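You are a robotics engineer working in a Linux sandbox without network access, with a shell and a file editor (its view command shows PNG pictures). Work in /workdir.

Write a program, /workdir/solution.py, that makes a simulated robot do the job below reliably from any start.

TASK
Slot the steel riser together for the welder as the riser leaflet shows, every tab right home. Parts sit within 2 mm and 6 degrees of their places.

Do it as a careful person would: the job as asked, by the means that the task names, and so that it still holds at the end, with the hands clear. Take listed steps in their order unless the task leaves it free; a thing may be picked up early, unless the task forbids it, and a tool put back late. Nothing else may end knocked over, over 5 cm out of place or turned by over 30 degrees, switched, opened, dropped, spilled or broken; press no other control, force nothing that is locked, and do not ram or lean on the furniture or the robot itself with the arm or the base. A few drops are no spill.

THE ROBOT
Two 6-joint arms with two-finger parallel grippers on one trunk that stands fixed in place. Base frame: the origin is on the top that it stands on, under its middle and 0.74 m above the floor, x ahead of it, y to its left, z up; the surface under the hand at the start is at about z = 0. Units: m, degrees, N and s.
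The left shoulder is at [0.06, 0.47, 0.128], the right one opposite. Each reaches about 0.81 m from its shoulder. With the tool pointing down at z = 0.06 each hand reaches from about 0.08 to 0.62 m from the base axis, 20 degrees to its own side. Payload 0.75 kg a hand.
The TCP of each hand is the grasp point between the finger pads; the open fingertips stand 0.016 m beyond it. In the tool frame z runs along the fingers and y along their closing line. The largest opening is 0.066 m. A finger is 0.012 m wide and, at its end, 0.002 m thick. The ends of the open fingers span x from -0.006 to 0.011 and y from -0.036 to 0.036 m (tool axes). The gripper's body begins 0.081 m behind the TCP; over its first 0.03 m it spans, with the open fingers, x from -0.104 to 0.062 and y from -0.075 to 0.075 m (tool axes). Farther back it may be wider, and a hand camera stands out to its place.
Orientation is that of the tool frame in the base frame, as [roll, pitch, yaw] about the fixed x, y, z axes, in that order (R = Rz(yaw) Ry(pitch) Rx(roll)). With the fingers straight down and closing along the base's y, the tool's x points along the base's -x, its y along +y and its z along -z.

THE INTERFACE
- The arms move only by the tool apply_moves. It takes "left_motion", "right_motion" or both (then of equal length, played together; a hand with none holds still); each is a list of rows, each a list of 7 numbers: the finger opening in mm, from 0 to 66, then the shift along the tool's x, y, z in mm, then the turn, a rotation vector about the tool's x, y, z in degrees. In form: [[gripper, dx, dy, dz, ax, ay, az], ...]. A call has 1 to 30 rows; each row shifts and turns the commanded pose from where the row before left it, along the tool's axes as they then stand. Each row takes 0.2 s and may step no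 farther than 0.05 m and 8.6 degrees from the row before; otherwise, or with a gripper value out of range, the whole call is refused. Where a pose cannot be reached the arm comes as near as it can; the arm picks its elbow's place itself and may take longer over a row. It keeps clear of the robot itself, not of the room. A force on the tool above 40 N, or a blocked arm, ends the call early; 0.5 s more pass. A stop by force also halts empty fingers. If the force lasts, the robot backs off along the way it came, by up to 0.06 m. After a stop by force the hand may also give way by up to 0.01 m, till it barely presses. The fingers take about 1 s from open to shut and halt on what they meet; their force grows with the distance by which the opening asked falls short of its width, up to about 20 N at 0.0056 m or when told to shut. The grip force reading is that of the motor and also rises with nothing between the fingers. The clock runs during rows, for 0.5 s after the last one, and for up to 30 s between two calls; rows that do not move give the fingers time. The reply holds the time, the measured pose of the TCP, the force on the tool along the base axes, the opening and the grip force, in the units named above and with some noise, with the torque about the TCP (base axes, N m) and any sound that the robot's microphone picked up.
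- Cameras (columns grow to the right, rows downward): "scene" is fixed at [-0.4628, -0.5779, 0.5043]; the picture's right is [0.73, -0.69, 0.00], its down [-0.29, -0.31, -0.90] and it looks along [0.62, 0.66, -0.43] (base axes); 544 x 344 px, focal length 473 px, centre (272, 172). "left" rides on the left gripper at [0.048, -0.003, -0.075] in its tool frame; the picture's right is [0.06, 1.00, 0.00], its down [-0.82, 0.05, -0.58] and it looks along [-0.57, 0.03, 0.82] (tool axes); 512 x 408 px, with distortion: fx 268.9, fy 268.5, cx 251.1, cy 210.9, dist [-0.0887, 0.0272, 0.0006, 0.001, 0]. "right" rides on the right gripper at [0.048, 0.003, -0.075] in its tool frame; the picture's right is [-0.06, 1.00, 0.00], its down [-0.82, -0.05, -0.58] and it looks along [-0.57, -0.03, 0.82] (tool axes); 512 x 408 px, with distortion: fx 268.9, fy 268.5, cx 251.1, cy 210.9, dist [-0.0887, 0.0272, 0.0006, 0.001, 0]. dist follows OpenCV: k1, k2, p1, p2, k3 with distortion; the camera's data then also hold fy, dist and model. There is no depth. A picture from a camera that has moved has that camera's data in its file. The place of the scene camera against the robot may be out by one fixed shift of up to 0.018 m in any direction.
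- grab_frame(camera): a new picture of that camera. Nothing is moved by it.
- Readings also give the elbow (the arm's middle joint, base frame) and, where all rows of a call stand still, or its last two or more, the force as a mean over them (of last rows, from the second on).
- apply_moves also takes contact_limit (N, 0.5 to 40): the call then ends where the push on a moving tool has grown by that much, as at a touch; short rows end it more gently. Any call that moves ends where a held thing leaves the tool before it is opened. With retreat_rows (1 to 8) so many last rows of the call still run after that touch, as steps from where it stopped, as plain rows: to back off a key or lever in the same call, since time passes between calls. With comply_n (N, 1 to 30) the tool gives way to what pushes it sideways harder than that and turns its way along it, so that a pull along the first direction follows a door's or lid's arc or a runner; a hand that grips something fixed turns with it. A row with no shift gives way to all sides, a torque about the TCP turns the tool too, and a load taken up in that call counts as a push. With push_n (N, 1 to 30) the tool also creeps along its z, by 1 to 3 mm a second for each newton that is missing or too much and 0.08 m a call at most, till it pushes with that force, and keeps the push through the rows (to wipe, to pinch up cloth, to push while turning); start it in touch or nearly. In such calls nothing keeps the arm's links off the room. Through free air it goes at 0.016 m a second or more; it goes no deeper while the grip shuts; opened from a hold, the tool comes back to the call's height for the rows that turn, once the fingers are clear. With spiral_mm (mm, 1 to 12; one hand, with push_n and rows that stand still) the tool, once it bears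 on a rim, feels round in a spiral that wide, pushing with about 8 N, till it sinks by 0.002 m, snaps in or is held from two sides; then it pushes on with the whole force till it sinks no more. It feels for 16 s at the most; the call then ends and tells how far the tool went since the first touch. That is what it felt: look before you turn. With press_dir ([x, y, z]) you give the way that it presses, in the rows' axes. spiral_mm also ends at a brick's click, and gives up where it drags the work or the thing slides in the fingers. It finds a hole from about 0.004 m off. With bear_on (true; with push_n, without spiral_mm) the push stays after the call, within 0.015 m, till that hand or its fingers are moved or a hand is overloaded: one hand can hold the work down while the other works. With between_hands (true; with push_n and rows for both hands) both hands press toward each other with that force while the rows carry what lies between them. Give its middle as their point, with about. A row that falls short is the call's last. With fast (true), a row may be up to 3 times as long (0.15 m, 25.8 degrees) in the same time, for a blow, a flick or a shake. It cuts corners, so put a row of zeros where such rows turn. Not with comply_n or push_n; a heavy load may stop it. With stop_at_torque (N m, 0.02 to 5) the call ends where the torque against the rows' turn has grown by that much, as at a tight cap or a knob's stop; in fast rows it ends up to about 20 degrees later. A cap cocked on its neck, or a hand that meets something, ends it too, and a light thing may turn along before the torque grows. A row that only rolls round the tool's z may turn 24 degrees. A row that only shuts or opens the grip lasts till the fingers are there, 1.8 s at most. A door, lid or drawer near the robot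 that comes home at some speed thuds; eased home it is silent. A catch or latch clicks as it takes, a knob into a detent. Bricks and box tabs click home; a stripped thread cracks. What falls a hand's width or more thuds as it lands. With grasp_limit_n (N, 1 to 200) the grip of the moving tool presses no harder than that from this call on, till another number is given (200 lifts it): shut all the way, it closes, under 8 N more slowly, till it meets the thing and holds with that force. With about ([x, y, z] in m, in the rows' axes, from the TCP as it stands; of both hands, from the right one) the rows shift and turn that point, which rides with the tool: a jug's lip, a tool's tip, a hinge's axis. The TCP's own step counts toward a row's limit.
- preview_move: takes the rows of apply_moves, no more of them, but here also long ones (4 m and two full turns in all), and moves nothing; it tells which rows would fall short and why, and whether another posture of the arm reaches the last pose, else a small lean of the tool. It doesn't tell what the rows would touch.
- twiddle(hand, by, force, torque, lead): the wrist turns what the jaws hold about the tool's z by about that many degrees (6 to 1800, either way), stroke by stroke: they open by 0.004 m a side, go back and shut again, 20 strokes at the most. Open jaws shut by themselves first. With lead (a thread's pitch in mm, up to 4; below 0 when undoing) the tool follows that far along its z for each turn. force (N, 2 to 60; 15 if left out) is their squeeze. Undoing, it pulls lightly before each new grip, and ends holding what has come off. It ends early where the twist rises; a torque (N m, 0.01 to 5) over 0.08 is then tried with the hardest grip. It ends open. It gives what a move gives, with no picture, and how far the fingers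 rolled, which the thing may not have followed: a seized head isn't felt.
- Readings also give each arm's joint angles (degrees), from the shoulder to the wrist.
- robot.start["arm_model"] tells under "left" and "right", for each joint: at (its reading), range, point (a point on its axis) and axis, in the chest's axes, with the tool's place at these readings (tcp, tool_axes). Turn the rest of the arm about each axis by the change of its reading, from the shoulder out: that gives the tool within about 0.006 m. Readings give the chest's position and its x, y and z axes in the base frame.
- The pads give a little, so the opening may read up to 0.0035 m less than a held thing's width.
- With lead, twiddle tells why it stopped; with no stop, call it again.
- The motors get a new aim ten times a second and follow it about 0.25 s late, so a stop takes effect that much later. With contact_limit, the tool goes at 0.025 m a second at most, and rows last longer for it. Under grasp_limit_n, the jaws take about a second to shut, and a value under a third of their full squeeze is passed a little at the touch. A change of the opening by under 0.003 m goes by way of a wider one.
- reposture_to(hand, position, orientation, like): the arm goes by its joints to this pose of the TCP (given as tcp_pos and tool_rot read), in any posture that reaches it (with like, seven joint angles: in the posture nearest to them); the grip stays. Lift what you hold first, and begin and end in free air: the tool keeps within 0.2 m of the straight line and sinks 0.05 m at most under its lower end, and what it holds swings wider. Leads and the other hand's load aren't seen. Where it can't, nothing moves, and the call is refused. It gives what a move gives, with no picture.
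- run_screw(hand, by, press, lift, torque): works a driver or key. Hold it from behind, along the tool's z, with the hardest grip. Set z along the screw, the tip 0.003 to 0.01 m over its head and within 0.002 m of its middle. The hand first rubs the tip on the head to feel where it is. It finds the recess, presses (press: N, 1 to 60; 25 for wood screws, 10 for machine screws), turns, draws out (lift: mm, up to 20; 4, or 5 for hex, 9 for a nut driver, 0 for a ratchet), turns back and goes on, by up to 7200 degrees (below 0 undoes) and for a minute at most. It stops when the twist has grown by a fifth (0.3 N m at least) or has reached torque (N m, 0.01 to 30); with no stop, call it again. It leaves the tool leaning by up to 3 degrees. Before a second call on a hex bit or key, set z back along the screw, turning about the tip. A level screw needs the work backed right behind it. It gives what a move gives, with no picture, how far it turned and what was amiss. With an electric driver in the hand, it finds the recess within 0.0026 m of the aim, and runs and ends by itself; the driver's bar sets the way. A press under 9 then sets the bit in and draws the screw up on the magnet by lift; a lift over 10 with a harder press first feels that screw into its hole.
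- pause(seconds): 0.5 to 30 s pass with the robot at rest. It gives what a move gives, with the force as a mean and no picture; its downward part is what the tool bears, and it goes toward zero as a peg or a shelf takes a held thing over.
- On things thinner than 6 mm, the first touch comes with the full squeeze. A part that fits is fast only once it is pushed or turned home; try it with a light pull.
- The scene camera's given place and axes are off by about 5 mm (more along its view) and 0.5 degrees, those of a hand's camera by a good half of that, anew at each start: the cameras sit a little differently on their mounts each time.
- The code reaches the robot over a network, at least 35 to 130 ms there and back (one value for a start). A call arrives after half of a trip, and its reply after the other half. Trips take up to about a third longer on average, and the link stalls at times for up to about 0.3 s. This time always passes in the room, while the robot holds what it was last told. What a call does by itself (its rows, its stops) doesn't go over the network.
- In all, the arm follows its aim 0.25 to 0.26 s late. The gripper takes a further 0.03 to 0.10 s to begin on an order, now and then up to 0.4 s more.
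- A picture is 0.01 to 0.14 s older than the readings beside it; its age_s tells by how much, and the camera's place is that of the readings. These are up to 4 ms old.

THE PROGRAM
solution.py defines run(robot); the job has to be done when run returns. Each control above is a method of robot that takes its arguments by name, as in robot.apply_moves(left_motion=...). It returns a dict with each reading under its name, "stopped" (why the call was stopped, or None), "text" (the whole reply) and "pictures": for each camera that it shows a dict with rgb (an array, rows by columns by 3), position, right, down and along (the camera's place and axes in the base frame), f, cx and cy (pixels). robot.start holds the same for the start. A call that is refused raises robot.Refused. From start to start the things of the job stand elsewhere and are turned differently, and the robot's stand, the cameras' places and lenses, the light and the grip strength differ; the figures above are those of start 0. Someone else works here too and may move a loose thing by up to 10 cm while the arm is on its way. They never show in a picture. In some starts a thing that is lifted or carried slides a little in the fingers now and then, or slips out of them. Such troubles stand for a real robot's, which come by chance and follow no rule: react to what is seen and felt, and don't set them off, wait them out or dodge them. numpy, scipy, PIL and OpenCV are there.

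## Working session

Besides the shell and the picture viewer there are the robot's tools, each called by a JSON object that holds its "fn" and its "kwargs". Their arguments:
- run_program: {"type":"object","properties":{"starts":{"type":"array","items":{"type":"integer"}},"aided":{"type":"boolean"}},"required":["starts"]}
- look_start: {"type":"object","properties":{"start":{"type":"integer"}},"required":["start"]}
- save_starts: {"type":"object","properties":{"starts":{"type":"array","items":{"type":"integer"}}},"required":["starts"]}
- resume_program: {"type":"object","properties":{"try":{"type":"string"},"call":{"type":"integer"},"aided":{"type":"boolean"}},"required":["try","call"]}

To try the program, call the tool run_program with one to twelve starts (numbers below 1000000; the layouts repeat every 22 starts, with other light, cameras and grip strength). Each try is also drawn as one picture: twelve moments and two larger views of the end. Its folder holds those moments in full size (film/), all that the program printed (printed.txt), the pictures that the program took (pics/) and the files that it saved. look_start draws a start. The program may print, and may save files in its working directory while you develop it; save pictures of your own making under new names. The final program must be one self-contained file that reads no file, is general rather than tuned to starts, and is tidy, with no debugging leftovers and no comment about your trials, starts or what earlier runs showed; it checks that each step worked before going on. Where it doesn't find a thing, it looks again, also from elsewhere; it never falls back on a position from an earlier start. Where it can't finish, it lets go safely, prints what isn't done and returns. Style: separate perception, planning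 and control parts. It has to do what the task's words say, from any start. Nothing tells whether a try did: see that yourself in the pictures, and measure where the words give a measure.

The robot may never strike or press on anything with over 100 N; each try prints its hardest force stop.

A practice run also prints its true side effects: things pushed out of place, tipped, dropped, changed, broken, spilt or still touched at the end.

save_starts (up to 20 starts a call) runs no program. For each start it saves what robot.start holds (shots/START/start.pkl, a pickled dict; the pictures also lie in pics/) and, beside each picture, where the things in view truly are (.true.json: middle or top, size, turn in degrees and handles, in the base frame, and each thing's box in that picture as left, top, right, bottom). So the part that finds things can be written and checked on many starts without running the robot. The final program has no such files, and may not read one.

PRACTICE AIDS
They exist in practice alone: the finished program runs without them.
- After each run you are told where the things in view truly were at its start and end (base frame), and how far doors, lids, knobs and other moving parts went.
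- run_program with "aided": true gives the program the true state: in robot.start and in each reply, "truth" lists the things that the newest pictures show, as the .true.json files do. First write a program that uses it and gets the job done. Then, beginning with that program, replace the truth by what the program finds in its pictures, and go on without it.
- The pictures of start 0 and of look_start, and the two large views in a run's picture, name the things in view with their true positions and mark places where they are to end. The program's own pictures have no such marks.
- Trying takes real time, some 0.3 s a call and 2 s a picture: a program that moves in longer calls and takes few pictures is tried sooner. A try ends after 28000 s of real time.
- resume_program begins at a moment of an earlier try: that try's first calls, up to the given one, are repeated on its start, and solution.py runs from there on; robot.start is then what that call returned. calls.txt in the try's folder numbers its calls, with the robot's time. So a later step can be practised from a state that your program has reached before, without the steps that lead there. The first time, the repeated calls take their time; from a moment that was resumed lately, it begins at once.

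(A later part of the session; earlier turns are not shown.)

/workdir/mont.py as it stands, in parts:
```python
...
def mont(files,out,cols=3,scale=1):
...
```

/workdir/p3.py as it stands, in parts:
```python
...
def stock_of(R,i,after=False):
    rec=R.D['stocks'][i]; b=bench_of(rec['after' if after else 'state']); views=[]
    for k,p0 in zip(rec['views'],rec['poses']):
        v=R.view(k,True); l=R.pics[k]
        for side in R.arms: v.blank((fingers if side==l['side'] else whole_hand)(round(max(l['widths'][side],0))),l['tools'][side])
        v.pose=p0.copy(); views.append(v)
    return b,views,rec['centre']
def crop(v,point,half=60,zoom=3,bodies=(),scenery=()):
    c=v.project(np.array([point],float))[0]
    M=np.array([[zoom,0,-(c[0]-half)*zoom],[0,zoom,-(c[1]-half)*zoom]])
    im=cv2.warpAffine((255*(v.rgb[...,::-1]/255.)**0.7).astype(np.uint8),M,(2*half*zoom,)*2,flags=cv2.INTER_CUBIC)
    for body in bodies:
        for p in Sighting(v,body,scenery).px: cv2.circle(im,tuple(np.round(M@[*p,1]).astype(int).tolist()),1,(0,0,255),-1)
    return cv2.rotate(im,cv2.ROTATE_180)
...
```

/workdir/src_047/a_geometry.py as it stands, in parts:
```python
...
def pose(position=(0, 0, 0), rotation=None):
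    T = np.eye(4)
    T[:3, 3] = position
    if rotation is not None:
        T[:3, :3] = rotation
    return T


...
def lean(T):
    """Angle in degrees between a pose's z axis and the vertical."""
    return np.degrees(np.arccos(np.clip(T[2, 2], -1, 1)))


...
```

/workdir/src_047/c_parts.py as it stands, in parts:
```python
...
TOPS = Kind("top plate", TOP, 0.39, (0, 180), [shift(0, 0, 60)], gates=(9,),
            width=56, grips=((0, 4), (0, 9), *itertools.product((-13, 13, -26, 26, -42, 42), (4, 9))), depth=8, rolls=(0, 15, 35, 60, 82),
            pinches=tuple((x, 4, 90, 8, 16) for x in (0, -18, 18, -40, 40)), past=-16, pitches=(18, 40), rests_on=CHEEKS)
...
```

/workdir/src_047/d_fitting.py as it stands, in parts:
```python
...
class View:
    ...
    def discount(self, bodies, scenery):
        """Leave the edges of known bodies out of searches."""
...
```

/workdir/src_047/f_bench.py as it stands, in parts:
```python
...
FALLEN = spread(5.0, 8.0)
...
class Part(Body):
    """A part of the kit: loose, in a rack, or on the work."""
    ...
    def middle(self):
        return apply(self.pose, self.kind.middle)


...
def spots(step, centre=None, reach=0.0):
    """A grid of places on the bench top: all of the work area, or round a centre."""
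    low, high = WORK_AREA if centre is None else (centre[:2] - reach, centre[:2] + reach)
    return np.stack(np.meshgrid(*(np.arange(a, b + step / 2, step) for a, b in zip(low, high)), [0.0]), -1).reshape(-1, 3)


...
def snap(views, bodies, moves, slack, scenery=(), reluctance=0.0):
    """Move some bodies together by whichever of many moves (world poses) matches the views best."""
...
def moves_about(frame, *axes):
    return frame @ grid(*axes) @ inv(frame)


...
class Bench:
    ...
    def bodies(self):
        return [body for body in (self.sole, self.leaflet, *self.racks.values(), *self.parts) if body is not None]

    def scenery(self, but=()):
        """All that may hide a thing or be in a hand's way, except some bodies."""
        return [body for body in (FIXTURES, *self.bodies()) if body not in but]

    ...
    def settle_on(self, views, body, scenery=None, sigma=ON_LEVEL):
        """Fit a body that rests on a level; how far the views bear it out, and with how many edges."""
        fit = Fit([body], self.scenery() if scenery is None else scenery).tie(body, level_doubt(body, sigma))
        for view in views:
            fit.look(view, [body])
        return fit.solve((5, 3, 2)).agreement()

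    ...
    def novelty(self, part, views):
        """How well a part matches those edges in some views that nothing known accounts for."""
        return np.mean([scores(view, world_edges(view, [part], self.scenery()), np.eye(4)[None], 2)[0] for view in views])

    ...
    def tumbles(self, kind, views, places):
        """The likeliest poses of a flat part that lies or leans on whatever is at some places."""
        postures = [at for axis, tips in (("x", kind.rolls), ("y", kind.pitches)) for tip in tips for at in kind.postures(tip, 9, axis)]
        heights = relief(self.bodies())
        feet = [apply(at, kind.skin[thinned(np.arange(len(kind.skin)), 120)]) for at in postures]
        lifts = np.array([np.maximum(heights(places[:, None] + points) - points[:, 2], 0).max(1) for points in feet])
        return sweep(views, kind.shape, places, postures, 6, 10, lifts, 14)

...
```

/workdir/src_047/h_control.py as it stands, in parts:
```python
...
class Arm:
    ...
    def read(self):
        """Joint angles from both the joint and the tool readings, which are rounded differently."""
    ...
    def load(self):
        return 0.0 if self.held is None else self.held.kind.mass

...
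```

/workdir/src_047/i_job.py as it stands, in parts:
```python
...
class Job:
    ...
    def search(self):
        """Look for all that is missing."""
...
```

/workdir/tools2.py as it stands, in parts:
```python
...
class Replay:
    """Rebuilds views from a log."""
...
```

```bash
cd /workdir && grep -n -A32 "STOCK 2" runs/048_start151/ex.txt | cut -c1-330; echo; grep -n -B12 -A12 "#609\]" runs/048_start161/ex.txt | cut -c1-330 | head -50
```

```text
95:STOCK 2 [422s #359] 4 views [210.3 294.2 162.9] found [(' plate', [205.0, 371.0, 19.0], 90, False)] missing [] cpu 19
96-PICK [422s #359] cheek plate left [172.2 307.2  16.7] seat sole plate [ 0. 17.  0.] lean 1 width 6 price 9
97-  look 32 [444s #361] 0.68 0.48 h2 cam 0.3 moved (0.5 -0.2 0.0 | 0.4 0.3 -0.2) cpu 0.4
98-    creep -0.0,0.5,1.1/0.4 -0.0,0.1,2.2/0.6 0.3,-0.7,2.4/0.5 -0.7,0.7,1.5/0.5
99-  look 33 [448s #366] 0.68 0.48 h2 cam 0.2 moved (0.1 0.6 0.0 | 0.5 0.0 0.1) cpu 0.4
100-STOP [451s #371] apply_moves stopped in row 1 (left hand): the force on the tool passed its limit at 47 N (the readings are from after the stop); the commanded pose is now the measured one ["left joints allow a turn about the tool's z of: [200.0, -140.0]", 'stopped in row 1 (left hand): the force on the tool passed its limit
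101-TROUBLE [452s #371] the left arm was stopped: stopped in row 1 (left hand): the force on the tool passed its limit at 47 N (the readings are from after the stop); the commanded pose is now the measured one
102-    creep -0.0,-0.7,0.4/0.3 0.4,0.1,0.5/0.3 0.0,0.5,1.7/0.4 -0.0,-2.0,5.9/0.9
103-    creep 0.7,-2.4,1.0/0.9 -0.7,-1.0,-0.7/0.2 -0.4,-0.1,-1.0/0.2
104-PICK [458s #377] cheek plate left [172.8 307.2  16.8] seat sole plate [ 0. 17.  0.] lean 2 width 6 price 12
105-  look 34 [465s #379] 0.61 0.41 h2 cam 0.4 moved (-0.2 0.6 -0.0 | 0.3 0.3 0.1) cpu 0.3
106-    creep -0.5,0.4,1.1/0.5 -0.8,0.0,1.3/0.6 -0.5,-0.8,1.7/0.6 -0.3,-0.5,2.2/0.3
107-  look 35 [468s #384] 0.57 0.47 h2 cam 0.5 moved (-0.3 0.3 0.1 | 0.0 0.0 -0.1) cpu 0.4
108-    creep -0.0,-0.1,0.4/0.2 0.3,-0.4,1.2/0.2 -0.3,0.1,1.1/0.2 0.2,-1.9,5.2/0.7 -0.5,1.4,-2.8/0.5 0.3,0.3,-1.4/0.8 -0.5,1.9,-1.3/0.6 -0.8,1.8,-0.9/0.5 -0.2,0.5,-0.5/0.5
109-  take [477s #394] width 5.8 (0.3 0.0 -0.5 | 0.0 0.2 0.0)
110-    creep 0.1,-0.1,-2.8/0.3 -0.2,0.6,-0.9/0.3 0.3,-0.5,-1.1/0.3
111-PLACE [480s #398]
112-  look 36 [492s #402] 0.74 0.74 h1 cam 0.4 1.0 slip (-1.1 0.1 1.1 | 0.0 0.5 -0.1) seat (-0.2 7.4 61.9 | 0.2 1.2 0.6) cpu 0.9
113-    creep -0.5,1.4,-3.9/1.0 0.4,-0.1,-2.0/0.3 -0.5,0.4,1.0/0.4 0.0,0.1,1.3/0.4 0.9,0.9,1.5/0.5
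114-  look 37 [497s #409] 0.72 0.74 h1 cam 0.4 0.4 slip (0.0 0.0 0.0 | -0.2 0.1 0.0) seat (-1.0 4.9 25.7 | -0.1 0.4 0.1) cpu 0.8
115-    sink False 0.1,-0.3,8.5f1 -0.1,-0.4,6.6f3 -0.3,1.0,3.2f0 -0.1,-0.1,1.0f1
116-  look 38 [502s #415] 0.70 0.73 h1 cam 0.3 0.1 slip (0.0 0.0 -0.2 | 0.0 0.1 0.0) seat (-0.3 -0.0 15.3 | -0.1 0.5 0.1) cpu 0.9
117-    sink True -0.1,-0.6,15.5f-0 0.1,-0.2,13.2f0 -0.0,0.3,11.3f0 -0.0,0.2,8.9f1 -0.2,0.4,6.1f1 -0.0,-0.1,3.7f0 0.1,-0.2,1.9f3 0.2,0.0,1.7f8 0.2,-0.1,1.7f12 0.2,-0.2,1.7f13 0.0,-0.6,1.1f15 -0.0,-1.0,0.8f16
118-  look 39 [512s #429] 0.69 0.74 h2 cam 0.4 0.3 slip (0.4 0.0 -1.0 | 0.1 0.4 -0.0) seat (0.4 0.2 0.6 | -0.2 0.2 0.3) cpu 1.2
119-    creep 1.2,-0.8,-2.5/0.6 0.0,0.0,-3.7/0.4 -0.3,0.4,-2.0/0.4
120-  look 40 [519s #437] 0.71 0.75 h2 cam 0.6 0.3 seat (0.4 0.3 0.6 | 0.2 0.1 0.3) cpu 0.9
121-HOME [519s #437] cheek plate [0.5 0.6 0.3]
122-PICK [531s #453] cheek plate left [204.9 371.2  19.4] seat table [  5.3 155.4   3. ] lean 1 width 18 price 81
123-  look 41 [550s #455] 0.69 0.69 h2 cam 1.2 moved (-0.5 -0.5 0.8 | -0.4 0.3 -1.0) cpu 0.2
124-    creep 0.7,0.3,1.9/0.3 0.1,-0.1,1.9/0.1 -0.4,-0.1,2.3/0.1 -0.2,-0.0,2.0/0.2
125-  look 42 [553s #460] 0.69 0.69 h2 cam 0.4 moved (-0.1 0.2 0.2 | 0.0 -0.0 0.3) cpu 0.2
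126-    creep 0.3,-0.1,0.3/0.3 -0.5,0.1,0.0/0.2 0.2,0.3,1.0/0.4 0.2,-0.0,0.7/0.4
127-  take [558s #465] width 17.6 (0.3 0.0 0.7 | 0.0 -0.2 0.0)

170-  look 66 [619s #574] 0.72 0.74 h3 cam 0.4 0.4 slip (0.0 0.0 0.0 | 0.3 -0.1 -0.0) seat (-0.0 -0.2 12.9 | -0.0 0.0 -0.2) cpu 2.6
171-    sink True 0.3,-0.8,10.6f-5 0.4,-0.2,10.0f-0 0.4,-0.2,9.8f0 -0.1,0.4,8.3f2 -0.2,0.3,5.9f2 -0.2,0.5,4.5f2 -0.3,0.2,2.1f8 -0.2,0.2,2.1f11 -0.0,0.2,2.1f12 -0.0,0.3,2.0f13
172-  look 67 [630s #587] 0.76 0.74 h1 cam 0.5 0.4 slip (0.1 -0.0 -0.2 | -0.1 1.0 -0.0) seat (0.0 0.4 0.4 | -0.4 0.2 -0.3) cpu 1.2
173-    creep 0.0,1.5,7.2/1.0 0.4,0.3,0.7/0.4 -0.0,0.4,-0.6/0.2
174-  look 68 [637s #595] 0.80 0.81 h2 cam 0.4 0.4 seat (-0.0 0.7 0.4 | -0.5 0.3 -0.1) cpu 1.8
175-HOME [637s #595] top plate [0.7 0.4 0.6]
176-PICK [641s #597] tall boss right [ 171.5 -289.5   15. ] seat sole plate [ 0.  0. 68.] lean 30 width 30 price 33
177-  look 69 [648s #600] 0.73 0.73 h2 cam 0.1 moved (0.0 -0.2 -0.1 | 0.4 -0.5 0.0) cpu 0.2
178-    creep -0.3,-0.6,2.0/0.2 -0.3,-0.9,1.9/0.2
179-  look 70 [650s #603] 0.77 0.77 h2 cam 0.1 moved (0.1 -0.1 -0.0 | -0.2 -0.0 -0.0) cpu 0.1
180-STOP [653s #607] apply_moves None ["right hand out of reach, approached as far as the arm can: row 1 (row 1: the arm would meet the robot's body; short by 0.005 m and 0.0 degrees)", "right joints allow a turn about the tool's z of: [0.0, -20.0]"]
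181-STOP [654s #608] apply_moves None ["right hand out of reach, approached as far as the arm can: row 1 (row 1: the arm would meet the robot's body; short by 0.011 m and 0.0 degrees)", "right joints allow a turn about the tool's z of: [0.0, -20.0]"]
182:STOP [654s #609] apply_moves None ["right hand out of reach, approached as far as the arm can: row 1 (row 1: the arm would meet the robot's body; short by 0.016 m and 1.0 degrees)", "right joints allow a turn about the tool's z of: [0.0, -20.0]"]
183:TROUBLE [655s #609] the right arm was stopped: out of reach
184-    creep 0.1,0.4,1.0/0.2 -0.2,0.2,1.2/0.7 0.5,-0.1,1.0/0.1 0.4,-2.6,5.3/0.1 0.1,-5.3,9.7/0.1
185-    creep 3.1,-3.0,1.9/0.7 0.7,-2.7,1.3/0.7 -0.7,0.1,-1.6/0.2
186-    creep -0.4,0.8,0.5/0.6 -0.4,0.5,-0.4/0.1 0.3,0.3,-1.4/0.1
187-PICK [670s #626] tall boss right [ 171.8 -289.4   15. ] seat table [ 292.8 -197.7   15. ] lean 30 width 28 price 36
188-  look 71 [680s #628] 0.67 0.67 h2 cam 0.4 moved (-0.5 0.5 -0.4 | 0.1 -0.2 -0.0) cpu 0.2
189-    creep -1.1,-0.4,1.9/0.5 -0.8,0.2,1.6/0.4 -1.7,0.2,1.3/0.3 -0.6,-0.6,-0.2/0.3
190-  look 72 [684s #633] 0.63 0.63 h2 cam 0.0 moved (0.1 -0.0 -0.1 | 0.0 -0.2 -0.0) cpu 0.2
191-    creep 0.4,0.4,1.4/0.3 -1.2,-0.7,0.6/0.3 -0.5,-0.3,0.8/0.3 -0.3,0.4,0.6/0.2 -1.1,-0.0,0.6/0.3 -0.5,-0.1,0.4/0.3
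192-  take [690s #640] width 28.1 (0.2 0.0 0.7 | 0.0 0.2 0.0)
193-    creep -0.2,0.8,2.3/0.9 -1.1,0.8,-0.8/0.7 0.9,-0.6,-1.0/0.4
194-SETDOWN [693s #644] [ 292.8 -197.7   15. ] 90.0
195-    creep -0.8,-0.3,1.2/0.2 -0.3,-0.1,1.3/0.3
```

```bash
cd /workdir && cat p3.py p7.py tools2.py r10.py r1.py showlook.py | cut -c1-260
```

```text
from tools2 import *
# usage: run stock  x y z  -> crops round a point from all the views of a stock
def stock_of(R,i,after=False):
    rec=R.D['stocks'][i]; b=bench_of(rec['after' if after else 'state']); views=[]
    for k,p0 in zip(rec['views'],rec['poses']):
        v=R.view(k,True); l=R.pics[k]
        for side in R.arms: v.blank((fingers if side==l['side'] else whole_hand)(round(max(l['widths'][side],0))),l['tools'][side])
        v.pose=p0.copy(); views.append(v)
    return b,views,rec['centre']
def crop(v,point,half=60,zoom=3,bodies=(),scenery=()):
    c=v.project(np.array([point],float))[0]
    M=np.array([[zoom,0,-(c[0]-half)*zoom],[0,zoom,-(c[1]-half)*zoom]])
    im=cv2.warpAffine((255*(v.rgb[...,::-1]/255.)**0.7).astype(np.uint8),M,(2*half*zoom,)*2,flags=cv2.INTER_CUBIC)
    for body in bodies:
        for p in Sighting(v,body,scenery).px: cv2.circle(im,tuple(np.round(M@[*p,1]).astype(int).tolist()),1,(0,0,255),-1)
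    return cv2.rotate(im,cv2.ROTATE_180)
if __name__=='__main__':
    ims=[]
    for spec in sys.argv[1:]:
        run,i,*p=spec.split(','); R=Replay('runs/'+run); b,views,c=stock_of(R,int(i),True); old=len(R.D['stocks'][int(i)]['state'])
        p=np.array(p,float); views=[v for v in views if v.frames(p[None])[0]][:4]
        ims+=[crop(v,p,55,3,b.bodies()[old:],b.bodies()) for v in views]+[np.zeros((330,330,3),np.uint8)]*(4-len(views))
    mont(ims,'v/a.png',4,1)
from p6 import *
def cl(self,q,op):
    T=self.chain.forward(q); foot=self.chain.points[0]*(1,1,0)+(0,5*self.sign,40)
    m=min(np.linalg.norm(apply(T,np.array(c[:3])*(1,s,1))-foot)-c[3] for s in (1,-1) for c in ((2,op/2,-5,133),(-5,8+op/2,-70,151),(-92,15,-153,135),(0,20,-152,144)))
    return (np.inf,45,22,9,3,0)[int(np.clip(m//3+1,0,5))]
Arm.cramp=cl
def job2(R,state):
    job=job_of(R,state=state)
    for a in job.arms: del a.cramp
    return job
if __name__=='__main__':
  for run,i in (('031_start18',1),('031_start13',4)):
    R=Replay('runs/'+run); job=job2(R,R.D['stocks'][i]['after']); t=time.time(); part=job.bench.spare(job.bench.next_kind())[0]
    print(run,tell(job.planner.next_step(job.bench.next_kind())),round(time.time()-t), part.pose, job.bench.racks['bush rack'].pose)
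    for arm,g,picks in job.planner.holds(part,anyhow=True):
        tool=part.pose@g.tool
        if arm.side=='right' and tool[2,2]<-0.45:
            q=arm.joints_for(tool); obs=job.planner.obstacles(arm,[part],[])
            print('  ',g.width,round(lean(tool@DOWN)),[(round(p),y,arm.cramp(q,g.opening)) for p,y,q in picks()], q is not None and [(o.name,round(job.planner.clearance(arm,q,[o],g.opening,10),1)) for o in obs if job.planner.clearance(arm,q,[o],g.opening,10)<4
from tools import *
loadsrc(globals())
def start_of(k): return pickle.load(open(f'/workdir/shots/{k}/start.pkl','rb'))
def truth_of(k):
    import json
    out={}
    for f in glob.glob(f'/workdir/shots/{k}/pics/*.true.json'):
        for t in json.load(open(f))['things']: out[(t['name'],tuple(t['centre']))]=t
    return list(out.values())
class FakeRobot:
    def __init__(s,k): s.start=start_of(k)
def draw_hulls(im,v,body,col=(0,0,255)):
    for h in body.shape.hulls:
        px=v.project(apply(body.pose,h.corners)); cv2.polylines(im,[cv2.convexHull(np.round(px).astype(np.int32))],True,col)
class Replay:
    """Rebuilds views from a log."""
    def __init__(s,run):
        D=pickle.load(open(run+'/log.pkl','rb')); s.pics=D['pics']; s.moves=D['moves']; s.start=D['start']; s.D=D
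        if os.path.exists(run+'/rgb.bin'):
            mm=np.memmap(run+'/rgb.bin',np.uint8,'r').reshape(-1,408,512,3)
            for l in s.pics: l['pic']['rgb']=mm[l['pic']['rgb']]
        s.link=Link(s); s.arms={a.side:a for a in s.link.arms}
    def view(s,i,logged=False):
        l=s.pics[i]; v=View(l['pic']); v.index=i
        for side,a in s.arms.items(): a.q=l['q'][side]
        tools=l['tools'] if logged else {k:a.tool for k,a in s.arms.items()}
        v.pose=l['pose'].copy() if logged else tools[l['side']]@s.arms[l['side']].model.seat
        for side in s.arms: v.screen_off((fingers if side==l['side'] else whole_hand)(round(max(l['widths'][side],0))),tools[side])
        return v
KINDS={k.name:k for k in LEAFLET_ORDER}
def bench_of(state):
    b=Bench(); named={}
    for name,at,base,seat in state:
        if name in KINDS:
            p=Part(KINDS[name],at.copy(),named.get(base)); b.parts.append(p)
            if seat is not None: p.seat=min(p.kind.seats,key=lambda s:np.abs(s-seat).sum())
        elif name in RACKS: named[name]=b.racks[name]=Body(name,RACKS[name][0],at.copy())
        elif name=='sole plate': named[name]=b.sole=Body(name,SOLE,at.copy())
        else: b.leaflet=Body(name,LEAFLET,at.copy())
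    return b
def look_of(R,i,after=False):
    rec=R.D['looks'][i]; b=bench_of(rec['after' if after else 'state']); B=b.bodies(); views=[]
    for k,p0,p1 in zip(rec['views'],rec['poses'],rec['poses_after']):
        v=R.view(k,True); l=R.pics[k]
        for side in R.arms: v.blank((fingers if side==l['side'] else whole_hand)(round(max(l['widths'][side],0))),l['tools'][side])
        v.pose=(p1 if after else p0).copy(); views.append(v)
    return b,views,B[rec['base']],B[rec['base'] if rec['loose'] is None else rec['loose']],rec['pads']
def overlay(v,b,focus,zoom=4,half=60,bodies=None,plain=False):
    c=v.project(apply(focus.pose,np.array([[0,0,getattr(getattr(focus,'kind',None),'height',0)/3.]])))[0]
    M=np.array([[zoom,0,-(c[0]-half)*zoom],[0,zoom,-(c[1]-half)*zoom]])
    im=cv2.warpAffine((255*(v.rgb[...,::-1]/255.)**0.7).astype(np.uint8),M,(2*half*zoom,)*2,flags=cv2.INTER_CUBIC)
    if not plain:
      for body in bodies or [focus]:
        s=Sighting(v,body,[FIXTURES,*b.bodies()])
        for p in s.px: cv2.circle(im,tuple(np.round(M@[*p,1]).astype(int).tolist()),1,(0,0,255) if body is focus else (0,255,0),-1)
    return cv2.rotate(im,cv2.ROTATE_180)
from q9 import *
np.set_printoptions(legacy='1.25')
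for s in sys.argv[1:]:
    s,*i=s.split(','); R=Replay('runs/'+s); job=job2(R,R.D['stocks'][int(i[0]) if i else -1]['after']); part=job.bench.spare(job.bench.next_kind())[0]
    t=time.process_time(); p=job.planner.next_step(part.kind)
    print(s,part.name,part.middle.round(),round(lean(part.pose)),'|',tell(p),p and (p.grasp.opening,(p.grasp.tool@PADS)[:3,3].round()),'%.0f s'%(time.process_time()-t),flush=True)
from q9 import *
np.set_printoptions(legacy='1.25')
def topdown(b,focus,centre,half=130,zoom=2,extra=()):
    im=np.full((2*half*zoom,2*half*zoom,3),255,np.uint8)
    def px(p): return np.round(np.stack([(centre[1]-p[:,1]+half)*zoom,(centre[0]-p[:,0]+half)*zoom],1)).astype(np.int32)
    for body in sorted([FIXTURES,*b.bodies(),*extra],key=lambda x:x is focus):
        for h in body.shape.hulls:
            c=apply(body.pose,h.corners)
            if body.name in('leaflet',): c=c[c[:,2]<30]
            if body.name=='robot' and c[:,2].min()>50: continue
            cv2.polylines(im,[cv2.convexHull(px(c))],True,(0,0,255) if body is focus else (255,0,0) if body in extra else (90,90,90))
    return im
if __name__=='__main__':
    ims=[]
    for s in sys.argv[1:]:
        R=Replay('runs/'+s); job=job2(R,R.D['stocks'][-1]['after']); b=job.bench
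        part=(b.spare(b.next_kind()) or [b.sole])[0]
        im=topdown(b,part,b.sole.pose[:3,3]*0.5+part.pose[:3,3]*0.5,110)
        cv2.putText(im,f"{s} z{part.pose[2,3]:.0f} lean {lean(part.pose):.0f}",(5,15),0,0.5,(0,0,0)); ims.append(im)
    mont(ims,'v/a.png',4,1)
from tools2 import *
R=Replay(sys.argv[1]); ims=[]; half=int(os.environ.get('HALF',55)); zoom=int(os.environ.get('ZOOM',3))
for i in map(int,sys.argv[2].split(',')):
    b,views,base,loose,pads=look_of(R,i,True)
    for v in views:
        ims+=[overlay(v,b,loose or base,zoom,half,plain=True),overlay(v,b,loose or base,zoom,half,list(dict.fromkeys([*b.group(base),loose or base])))]
mont(ims,'v/a.png',4,1)
```

```bash
cd /workdir && HALF=110 ZOOM=2 python showlook.py runs/048_start151 33,35 && cp v/a.png v/b.png && python - <<'E'
import pickle,numpy as np
D=pickle.load(open('runs/048_start151/log.pkl','rb'))
for i in (33,):
    l=D['pics'][D['looks'][i]['views'][0]]
    for t in l['truth']:
        if 'cheek' in t['name'] or 'web' in t['name'] or 'rack' in t['name']: print(t['name'],t['centre'],t.get('tilt'),t['yaw'])
    for s in D['looks'][i]['after']: print(s[0],s[1][:3,3].round(1))
E
```

```text
cheek plate [0.187, 0.348, 0.02] 90 -27.0
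cross web [0.147, 0.268, 0.04] 0 -27.0
cheek plate [0.167, 0.306, 0.045] 6 -27.0
cross web [0.126, 0.227, 0.04] 0 -27.0
plate rack [0.158, 0.289, 0.008] 0 -117.0
bush rack [0.13, -0.175, 0.009] 0 -90.0
sole plate [132.   46.7  12.1]
leaflet [305.   87.8   2. ]
plate rack [161.2 286.    0.7]
bush rack [ 129.2 -178.8    0.6]
cheek plate [172.8 307.2  16.8]
cross web [150.9 265.7  16.7]
cross web [129.7 224.8  16.6]
gusset [96.  47.1 12.5]
gusset [168.5  46.8  12.5]
top plate [ 196.  -162.9   17.4]
short bush [132.5 120.5  12.5]
short bush [131.3 -27.9  12.5]
tall boss [ 236.8 -340.     9.5]
brass pilot [242.8 -19.   11.4]
cheek plate [204.9 371.2  19.4]
```

View /workdir/v/b.png

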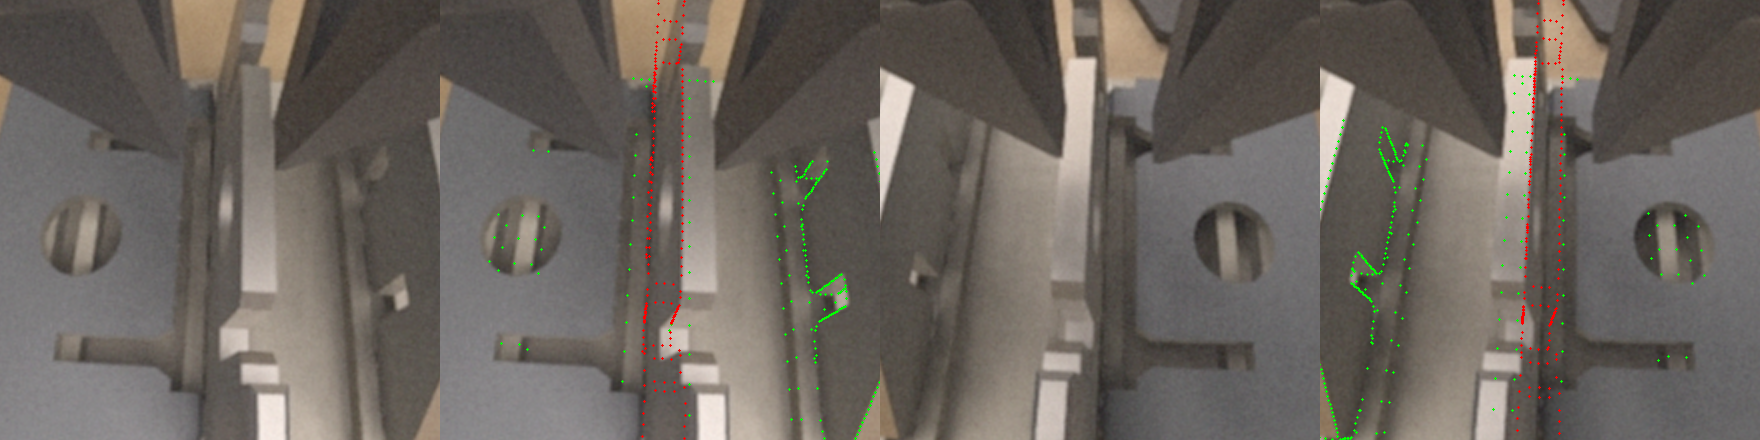

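```bash
cd /workdir && cat q9.py p6.py | head -60 | cut -c1-240; python - <<'E'
import re,glob,collections,numpy as np
S=collections.defaultdict(list)
for f in sorted(glob.glob('runs/04[348]_*/ex.txt')):
    name=None;k=0
    for l in open(f):
        if l.startswith('PICK'): name=' '.join(l.split()[3:5]); k=0
        elif l.startswith(('PLACE','SETDOWN','TROUBLE')): name=None
        elif name and l.startswith('  look'):
            w=l.split(); S[name.replace(' left','').replace(' right',''),k].append((float(w[5]),f[5:17],w[1])); k+=1
for k,v in sorted(S.items()):
    v.sort(); print(k,len(v),np.percentile([x[0] for x in v],[10,50,90]).round(2),v[:4])
E
```

```text
from p7 import *
def explain(job,part,anyhow=False,show=12):
    pl=job.planner; kind=part.kind; rows=[]
    for arm,g,picks in pl.holds(part,anyhow=anyhow):
        obs=pl.obstacles(arm,[part],[])
        for yaw in kind.turns:
            tool=part.pose@turn('z',yaw)@g.tool
            if not(tool[2,2]<-0.45 and abs(tool[2,1])<(0.13 if kind.round else 0.8)): continue
            q=arm.joints_for(tool)
            if q is None: continue
            away=[arm.joints_for(far,q) for far in (tool@shift(0,0,-65),shift(0,0,45)@tool)]
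            if any(a is None for a in away): rows.append((-50,arm.side,yaw,'away')); continue
            room=[min((round(pl.clearance(arm,one,[o],g.opening,10),1),o.name) for o in obs) for one in (q,*away)]
            rows.append((min(room[0][0],room[1][0]-3.5,room[2][0]-3.5),arm.side,yaw,g.width,round(lean(tool@DOWN)),g.price,room,arm.cramp(q,g.opening)))
    for r in sorted(rows,key=lambda r:-r[0])[:show]: print('  ',*r)
if __name__=='__main__':
    R=Replay('runs/044_start147'); job=job2(R,R.D['looks'][-1]['after']); job.bench.parts[-1]
    for p in job.bench.parts:
        if p.kind is BUSHES and p.base is not None: p.seat=min(BUSHES.seats,key=lambda s:gap(job.bench.sole.pose@s,p.pose)[0])
    part=job.bench.spare(BUSHES)[0]; print(part.pose[:3,3],job.bench.racks['bush rack'].pose[:3,3],job.bench.sole.pose[:3,3]); explain(job,part); print(tell(job.planner.next_step(BUSHES)))
from p3 import *
import time
class Fake:
    Refused=Exception
    def __init__(s,start): s.start=start
def job_of(R,snap=None,state=None):
    job=Job(Fake(R.start)); S=R.D['snaps'][snap or max(R.D['snaps'])]
    job.bench.__dict__.update(bench_of(state or S['state']).__dict__)
    for a,s in zip(job.arms,S['arms']):
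        a.model.errors=s['errors'].copy(); a.q=a.aim=s['q']; a.cramp=lambda *a:0
    return job
def tell(p): return p and f"{p.arm.side} {p.part.name} -> {p.base.name} {p.seat[:3,3].round()} lean {lean(p.seat):.0f} width {p.grasp.width} tool lean {lean(p.part.pose@turn('z',p.spin)@p.grasp.tool@DOWN):.0f} price {p.price:.0f}"
if __name__=='__main__':
  for run,i in (('031_start18',1),('031_start13',4)):
    R=Replay('runs/'+run); job=job_of(R,state=R.D['stocks'][i]['after']); t=time.time()
    print(run,tell(job.planner.next_step(job.bench.next_kind())),round(time.time()-t))
  R=Replay('runs/031_start0')
  for i in (6,7,8,11,12):
    b,views,c=stock_of(R,i); b.take_stock(views,c)
    print(i,[(p.name,p.middle.round(),round(lean(p.pose))) for p in b.parts if p.seat is None])
    if b.spare(BOSSES):
        job=job_of(R); job.bench.__dict__.update(b.__dict__); job.bench.parts=[Part(KINDS[p.name],p.pose,p.base) if 0 else p for p in b.parts]
('brass pilot', 0) 26 [0.56 0.7  0.78] [(0.44, '043_start132', '81'), (0.51, '044_start142', '79'), (0.53, '048_start155', '76'), (0.6, '043_start133', '79')]
('brass pilot', 1) 25 [0.62 0.67 0.76] [(0.48, '044_start142', '80'), (0.59, '048_start157', '75'), (0.62, '043_start134', '76'), (0.62, '048_start155', '77')]
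('cheek plate', 0) 78 [0.77 0.81 0.86] [(0.41, '048_start151', '34'), (0.48, '048_start151', '32'), (0.69, '048_start151', '41'), (0.73, '043_start126', '38')]
('cheek plate', 1) 78 [0.7  0.76 0.81] [(0.47, '048_start151', '35'), (0.48, '048_start151', '33'), (0.65, '043_start132', '41'), (0.67, '043_start136', '36')]
('cross web', 0) 68 [0.66 0.76 0.82] [(0.49, '043_start126', '54'), (0.54, '043_start126', '45'), (0.56, '048_start158', '55'), (0.64, '044_start146', '58')]
('cross web', 1) 68 [0.6  0.76 0.83] [(0.43, '048_start158', '56'), (0.51, '043_start126', '55'), (0.54, '048_start158', '47'), (0.55, '043_start126', '46')]
('gusset', 0) 67 [0.62 0.71 0.78] [(0.51, '043_start126', '14'), (0.56, '044_start142', '16'), (0.57, '048_start152', '21'), (0.58, '043_start135', '14')]
('gusset', 1) 67 [0.58 0.73 0.82] [(0.45, '043_start126', '15'), (0.5, '044_start149', '23'), (0.52, '048_start151', '15'), (0.55, '048_start153', '25')]
('short bush', 0) 92 [0.69 0.82 0.88] [(0.44, '044_start143', '11'), (0.55, '044_start149', '9'), (0.67, '043_start127', '7'), (0.67, '043_start128', '0')]
('short bush', 1) 92 [0.68 0.8  0.88] [(0.02, '048_start154', '8'), (0.04, '043_start132', '1'), (0.06, '043_start137', '8'), (0.06, '044_start150', '8')]
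('tall boss', 0) 28 [0.7  0.78 0.86] [(0.67, '048_start161', '71'), (0.69, '044_start142', '72'), (0.69, '048_start161', '73'), (0.7, '043_start135', '71')]
('tall boss', 1) 28 [0.67 0.79 0.86] [(0.07, '043_start135', '70'), (0.63, '048_start161', '72'), (0.66, '044_start142', '73'), (0.68, '043_start134', '69')]
('top plate', 0) 40 [0.68 0.78 0.82] [(0.22, '044_start138', '67'), (0.23, '044_start138', '65'), (0.29, '044_start138', '66'), (0.37, '044_start138', '68')]
('top plate', 1) 36 [0.7  0.75 0.8 ] [(0.69, '044_start142', '64'), (0.69, '044_start149', '70'), (0.7, '044_start138', '64'), (0.7, '044_start142', '66')]
```

```bash
cd /workdir && HALF=110 ZOOM=2 python showlook.py runs/048_start158 55,56 && cp v/a.png v/b.png && HALF=110 ZOOM=2 python showlook.py runs/043_start126 15,55 && python - <<'E'
import cv2,numpy as np
a,b=cv2.imread('v/b.png'),cv2.imread('v/a.png'); cv2.imwrite('v/b.png',np.vstack([a,b]))
E
grep -A8 "look 55 " runs/048_start158/ex.txt | cut -c1-200; grep -A8 "look 54 " runs/043_start126/ex.txt | cut -c1-200
```

```text
  look 55 [562s #481] 0.79 0.56 h2 cam 1.0 moved (-0.5 -1.4 -0.1 | -0.8 -0.2 -0.0) cpu 0.2
    creep 0.4,1.0,0.2/0.9 -0.1,0.1,2.0/0.1 -0.1,0.4,2.3/0.0 0.2,-0.2,1.7/0.2
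  look 56 [566s #486] 0.78 0.43 h2 cam 0.4 moved (0.5 0.3 0.1 | -0.2 0.0 0.1) cpu 0.2
    creep 0.3,-0.5,1.0/0.4 -0.2,0.3,1.1/0.4 -0.5,0.3,0.6/0.5 -0.2,-0.8,1.8/0.5 0.3,-0.2,0.3/0.4
  take [572s #492] width 5.5 (0.2 0.0 0.3 | 0.0 0.1 0.0)
    creep -0.2,1.1,-2.6/0.3 -0.1,0.8,-1.1/0.2 0.0,-0.3,-0.9/0.3
PLACE [575s #496]
  look 57 [588s #501] 0.82 0.79 h3 cam 1.1 0.8 slip (0.0 0.0 -0.3 | -0.1 -0.5 -0.1) seat (-3.4 1.6 78.4 | 1.2 -0.5 -0.2) cpu 2.2
    creep 3.5,1.9,-3.4/0.8 -1.0,0.5,-2.5/0.5
  look 54 [549s #484] 0.69 0.49 h1 cam 0.2 moved (-0.1 0.1 -0.1 | 0.2 -0.1 -0.7) cpu 0.1
    creep -0.0,-0.4,0.1/0.2 -0.0,0.1,1.8/0.3 0.3,0.0,2.1/0.3 0.2,0.4,1.7/0.3
  look 55 [552s #489] 0.68 0.51 h1 cam 0.3 moved (0.2 -0.3 0.0 | -0.3 0.0 0.4) cpu 0.1
    creep -0.2,0.1,0.4/0.5 -0.2,-0.1,1.3/0.5 -0.2,-0.1,0.9/0.5 0.4,-0.7,0.7/0.4 0.2,0.1,0.6/0.4
  take [558s #495] width 5.6 (0.1 0.0 0.7 | 0.0 0.2 0.0)
    creep -0.2,1.6,-1.5/0.2 0.2,0.7,-1.4/0.3 0.1,-0.6,-0.6/0.1
PLACE [561s #499]
  look 56 [578s #504] 0.79 0.77 h1 cam 0.9 0.9 slip (0.4 0.0 -0.9 | 0.0 -0.3 0.2) seat (-1.9 1.0 92.5 | 0.7 -0.3 -0.8) cpu 1.1
    creep 0.5,-0.7,1.0/0.4 -0.5,-0.4,0.1/0.2 -1.1,0.8,0.1/0.2
```

View /workdir/v/b.png

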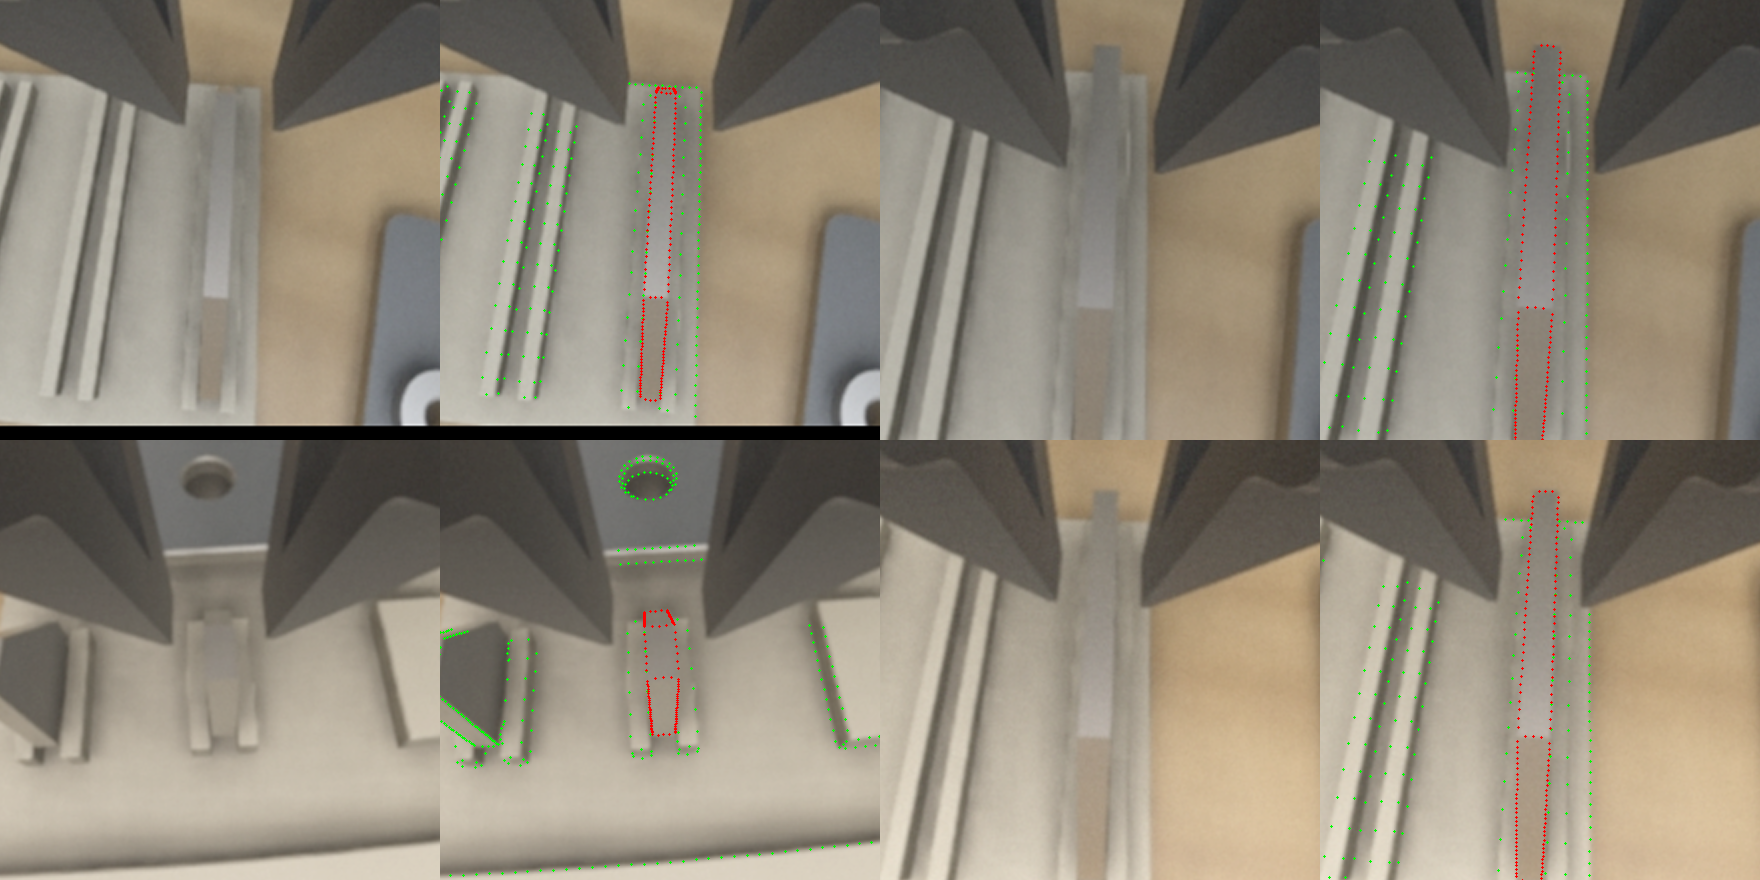

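```bash
cd /workdir && python - <<'E'
import re,glob,collections
n=0;tries=0
for f in sorted(glob.glob('runs/*/ex.txt')):
    L=open(f).read().split('\n')
    if any(l.startswith(('DROP','RESUMED')) for l in L) or int(f[5:8])<20: continue
    tries+=1; name=None; stage=''; out=[]
    for l in L:
        if l.startswith('PICK'): name=' '.join(l.split()[3:5]); stage='pick'
        elif l.startswith('PLACE'): stage='carry'
        elif l.startswith('  look') and stage=='carry': stage='insert'
        elif l.startswith('TROUBLE') and ('left the' in l): out.append((name,stage,(re.search(r'row (\d+)',l) or [0,0])[1]))
    if out: n+=1; print(f[5:-7],out)
print(n,tries)
E
```

```text
021_start1 [('top plate', 'carry', '9')]
026_start1 [('cross web', 'pick', 0)]
026_start16 [('top plate', 'carry', '2')]
030_start23 [('tall boss', 'carry', '7')]
031_start18 [('gusset right', 'carry', '7')]
038_start116 [('cross web', 'insert', 0), ('cross web', 'insert', '1'), ('top plate', 'carry', '10')]
038_start118 [('top plate', 'carry', '7')]
038_start121 [('cheek plate', 'carry', '3'), ('top plate', 'carry', '9')]
038_start124 [('cross web', 'insert', 0), ('cross web', 'insert', '1')]
043_start132 [('cheek plate', 'carry', '3'), ('top plate', 'pick', '1')]
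043_start135 [('top plate', 'carry', '13')]
048_start151 [('cheek plate', 'carry', '7'), ('cheek plate', 'carry', '8'), ('top plate', 'pick', '1')]
048_start162 [('cheek plate', 'carry', '19')]
13 76
```

```bash
cd /workdir && cat > r12.py <<'E'
from q9 import *
np.set_printoptions(legacy='1.25')
R=Replay('runs/044_start138'); b,views,c=stock_of(R,2)
T=[t for v in views for t in R.pics[v.index]['truth'] if 'top' in t['name']][0]; p=np.array(T['centre'])*1000+[10,0,0]; print(T)
for v in views: v.discount(b.bodies(),b.bodies())
t=time.process_time(); starts=b.tumbles(TOPS,views,spots(6,c,110)); print('tumbles',time.process_time()-t)
parts=[]
for at in starts:
    part=Part(TOPS,at); m=part.middle; out=[]
    for k in range(3):
        t=time.process_time()
        if k==0: snap(views, [part], moves_about(pose(part.middle), (6, 2), (6, 2), (4, 4), 0, 0, (6, 3)), 3, b.scenery())
        else: snap(views, [part], moves_about(part.pose@pose(TOPS.middle), (12, 3), (6, 3), (3, 3), (12, 6), (8, 4), (8, 4)), 3, b.scenery())
        out+=['%.2f %d'%b.settle_on(views,part,sigma=FALLEN),'%.2f'%b.novelty(part,views),part.middle.round(),round(lean(part.pose)),'%.1fs |'%(time.process_time()-t)]
    print(m.round(),round(lean(at)),*out); parts.append((b.novelty(part,views),part))
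best=max(parts,key=lambda x:x[0])[1]
mont([crop(v,p,70,3,[best],b.bodies()+[best]) for v in views[:8]],'v/a.png',4,1)
E
python r12.py
```

```text
{'name': 'slotted top plate', 'centre': [0.164, -0.057, 0.039], 'size': [0.12, 0.056, 0.008], 'yaw': -124.0, 'tilt': 66, 'foot_top_z': [0.012, 0.066]}
tumbles 31.799560132000003
[181. -47.  54.] 60 0.39 1495 0.25 [174. -53.  48.] 60 1.5s | 0.66 1369 0.38 [175. -56.  38.] 66 1.5s | 0.66 1373 0.38 [175. -56.  38.] 66 1.6s |
[181. -65.  38.] 60 0.45 1304 0.28 [174. -57.  36.] 64 0.4s | 0.66 1374 0.38 [175. -56.  38.] 66 1.7s | 0.66 1373 0.38 [175. -56.  38.] 66 1.8s |
[265. -47.  32.] 60 0.37 1135 0.15 [268. -41.  29.] 59 0.4s | 0.32 951 0.13 [272. -32.  26.] 55 1.6s | 0.35 1088 0.15 [271. -26.  30.] 52 1.6s |
[199. -29.  38.] 60 0.37 1366 0.18 [191. -33.  39.] 66 0.4s | 0.46 1379 0.24 [183. -44.  38.] 66 1.5s | 0.66 1372 0.38 [175. -56.  38.] 66 1.6s |
[265. -29.  26.] 60 0.32 968 0.14 [272. -35.  22.] 54 0.4s | 0.42 830 0.13 [281. -41.  18.] 56 1.6s | 0.33 848 0.17 [281. -29.  22.] 50 1.5s |
[181. -59.  46.] 82 0.35 1478 0.17 [179. -59.  42.] 78 0.5s | 0.66 1373 0.38 [175. -56.  38.] 66 1.6s | 0.66 1373 0.38 [175. -56.  38.] 66 1.6s |
[265. -95.  26.] 60 0.33 832 0.12 [272. -89.  26.] 57 0.3s | 0.44 731 0.15 [ 279. -100.   20.] 57 1.4s | 0.43 654 0.16 [ 281. -105.   17.] 55 1.5s |
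[49.  1. 43.] 40 0.27 904 0.08 [44. -1. 42.] 39 0.3s | 0.25 707 0.11 [33. -1. 30.] 40 1.5s | 0.30 582 0.16 [25. -2. 17.] 44 1.3s |
[265.  -5.  26.] 60 0.33 1014 0.14 [269.   2.  28.] 59 0.4s | 0.31 913 0.12 [273.  -6.  25.] 55 1.6s | 0.33 1001 0.15 [273. -20.  28.] 52 1.6s |
[49. 31. 28.] 82 0.26 1194 0.10 [53. 27. 33.] 80 0.4s | 0.25 1388 0.08 [51. 28. 31.] 67 1.7s | 0.27 1137 0.10 [46. 25. 36.] 81 1.5s |
```

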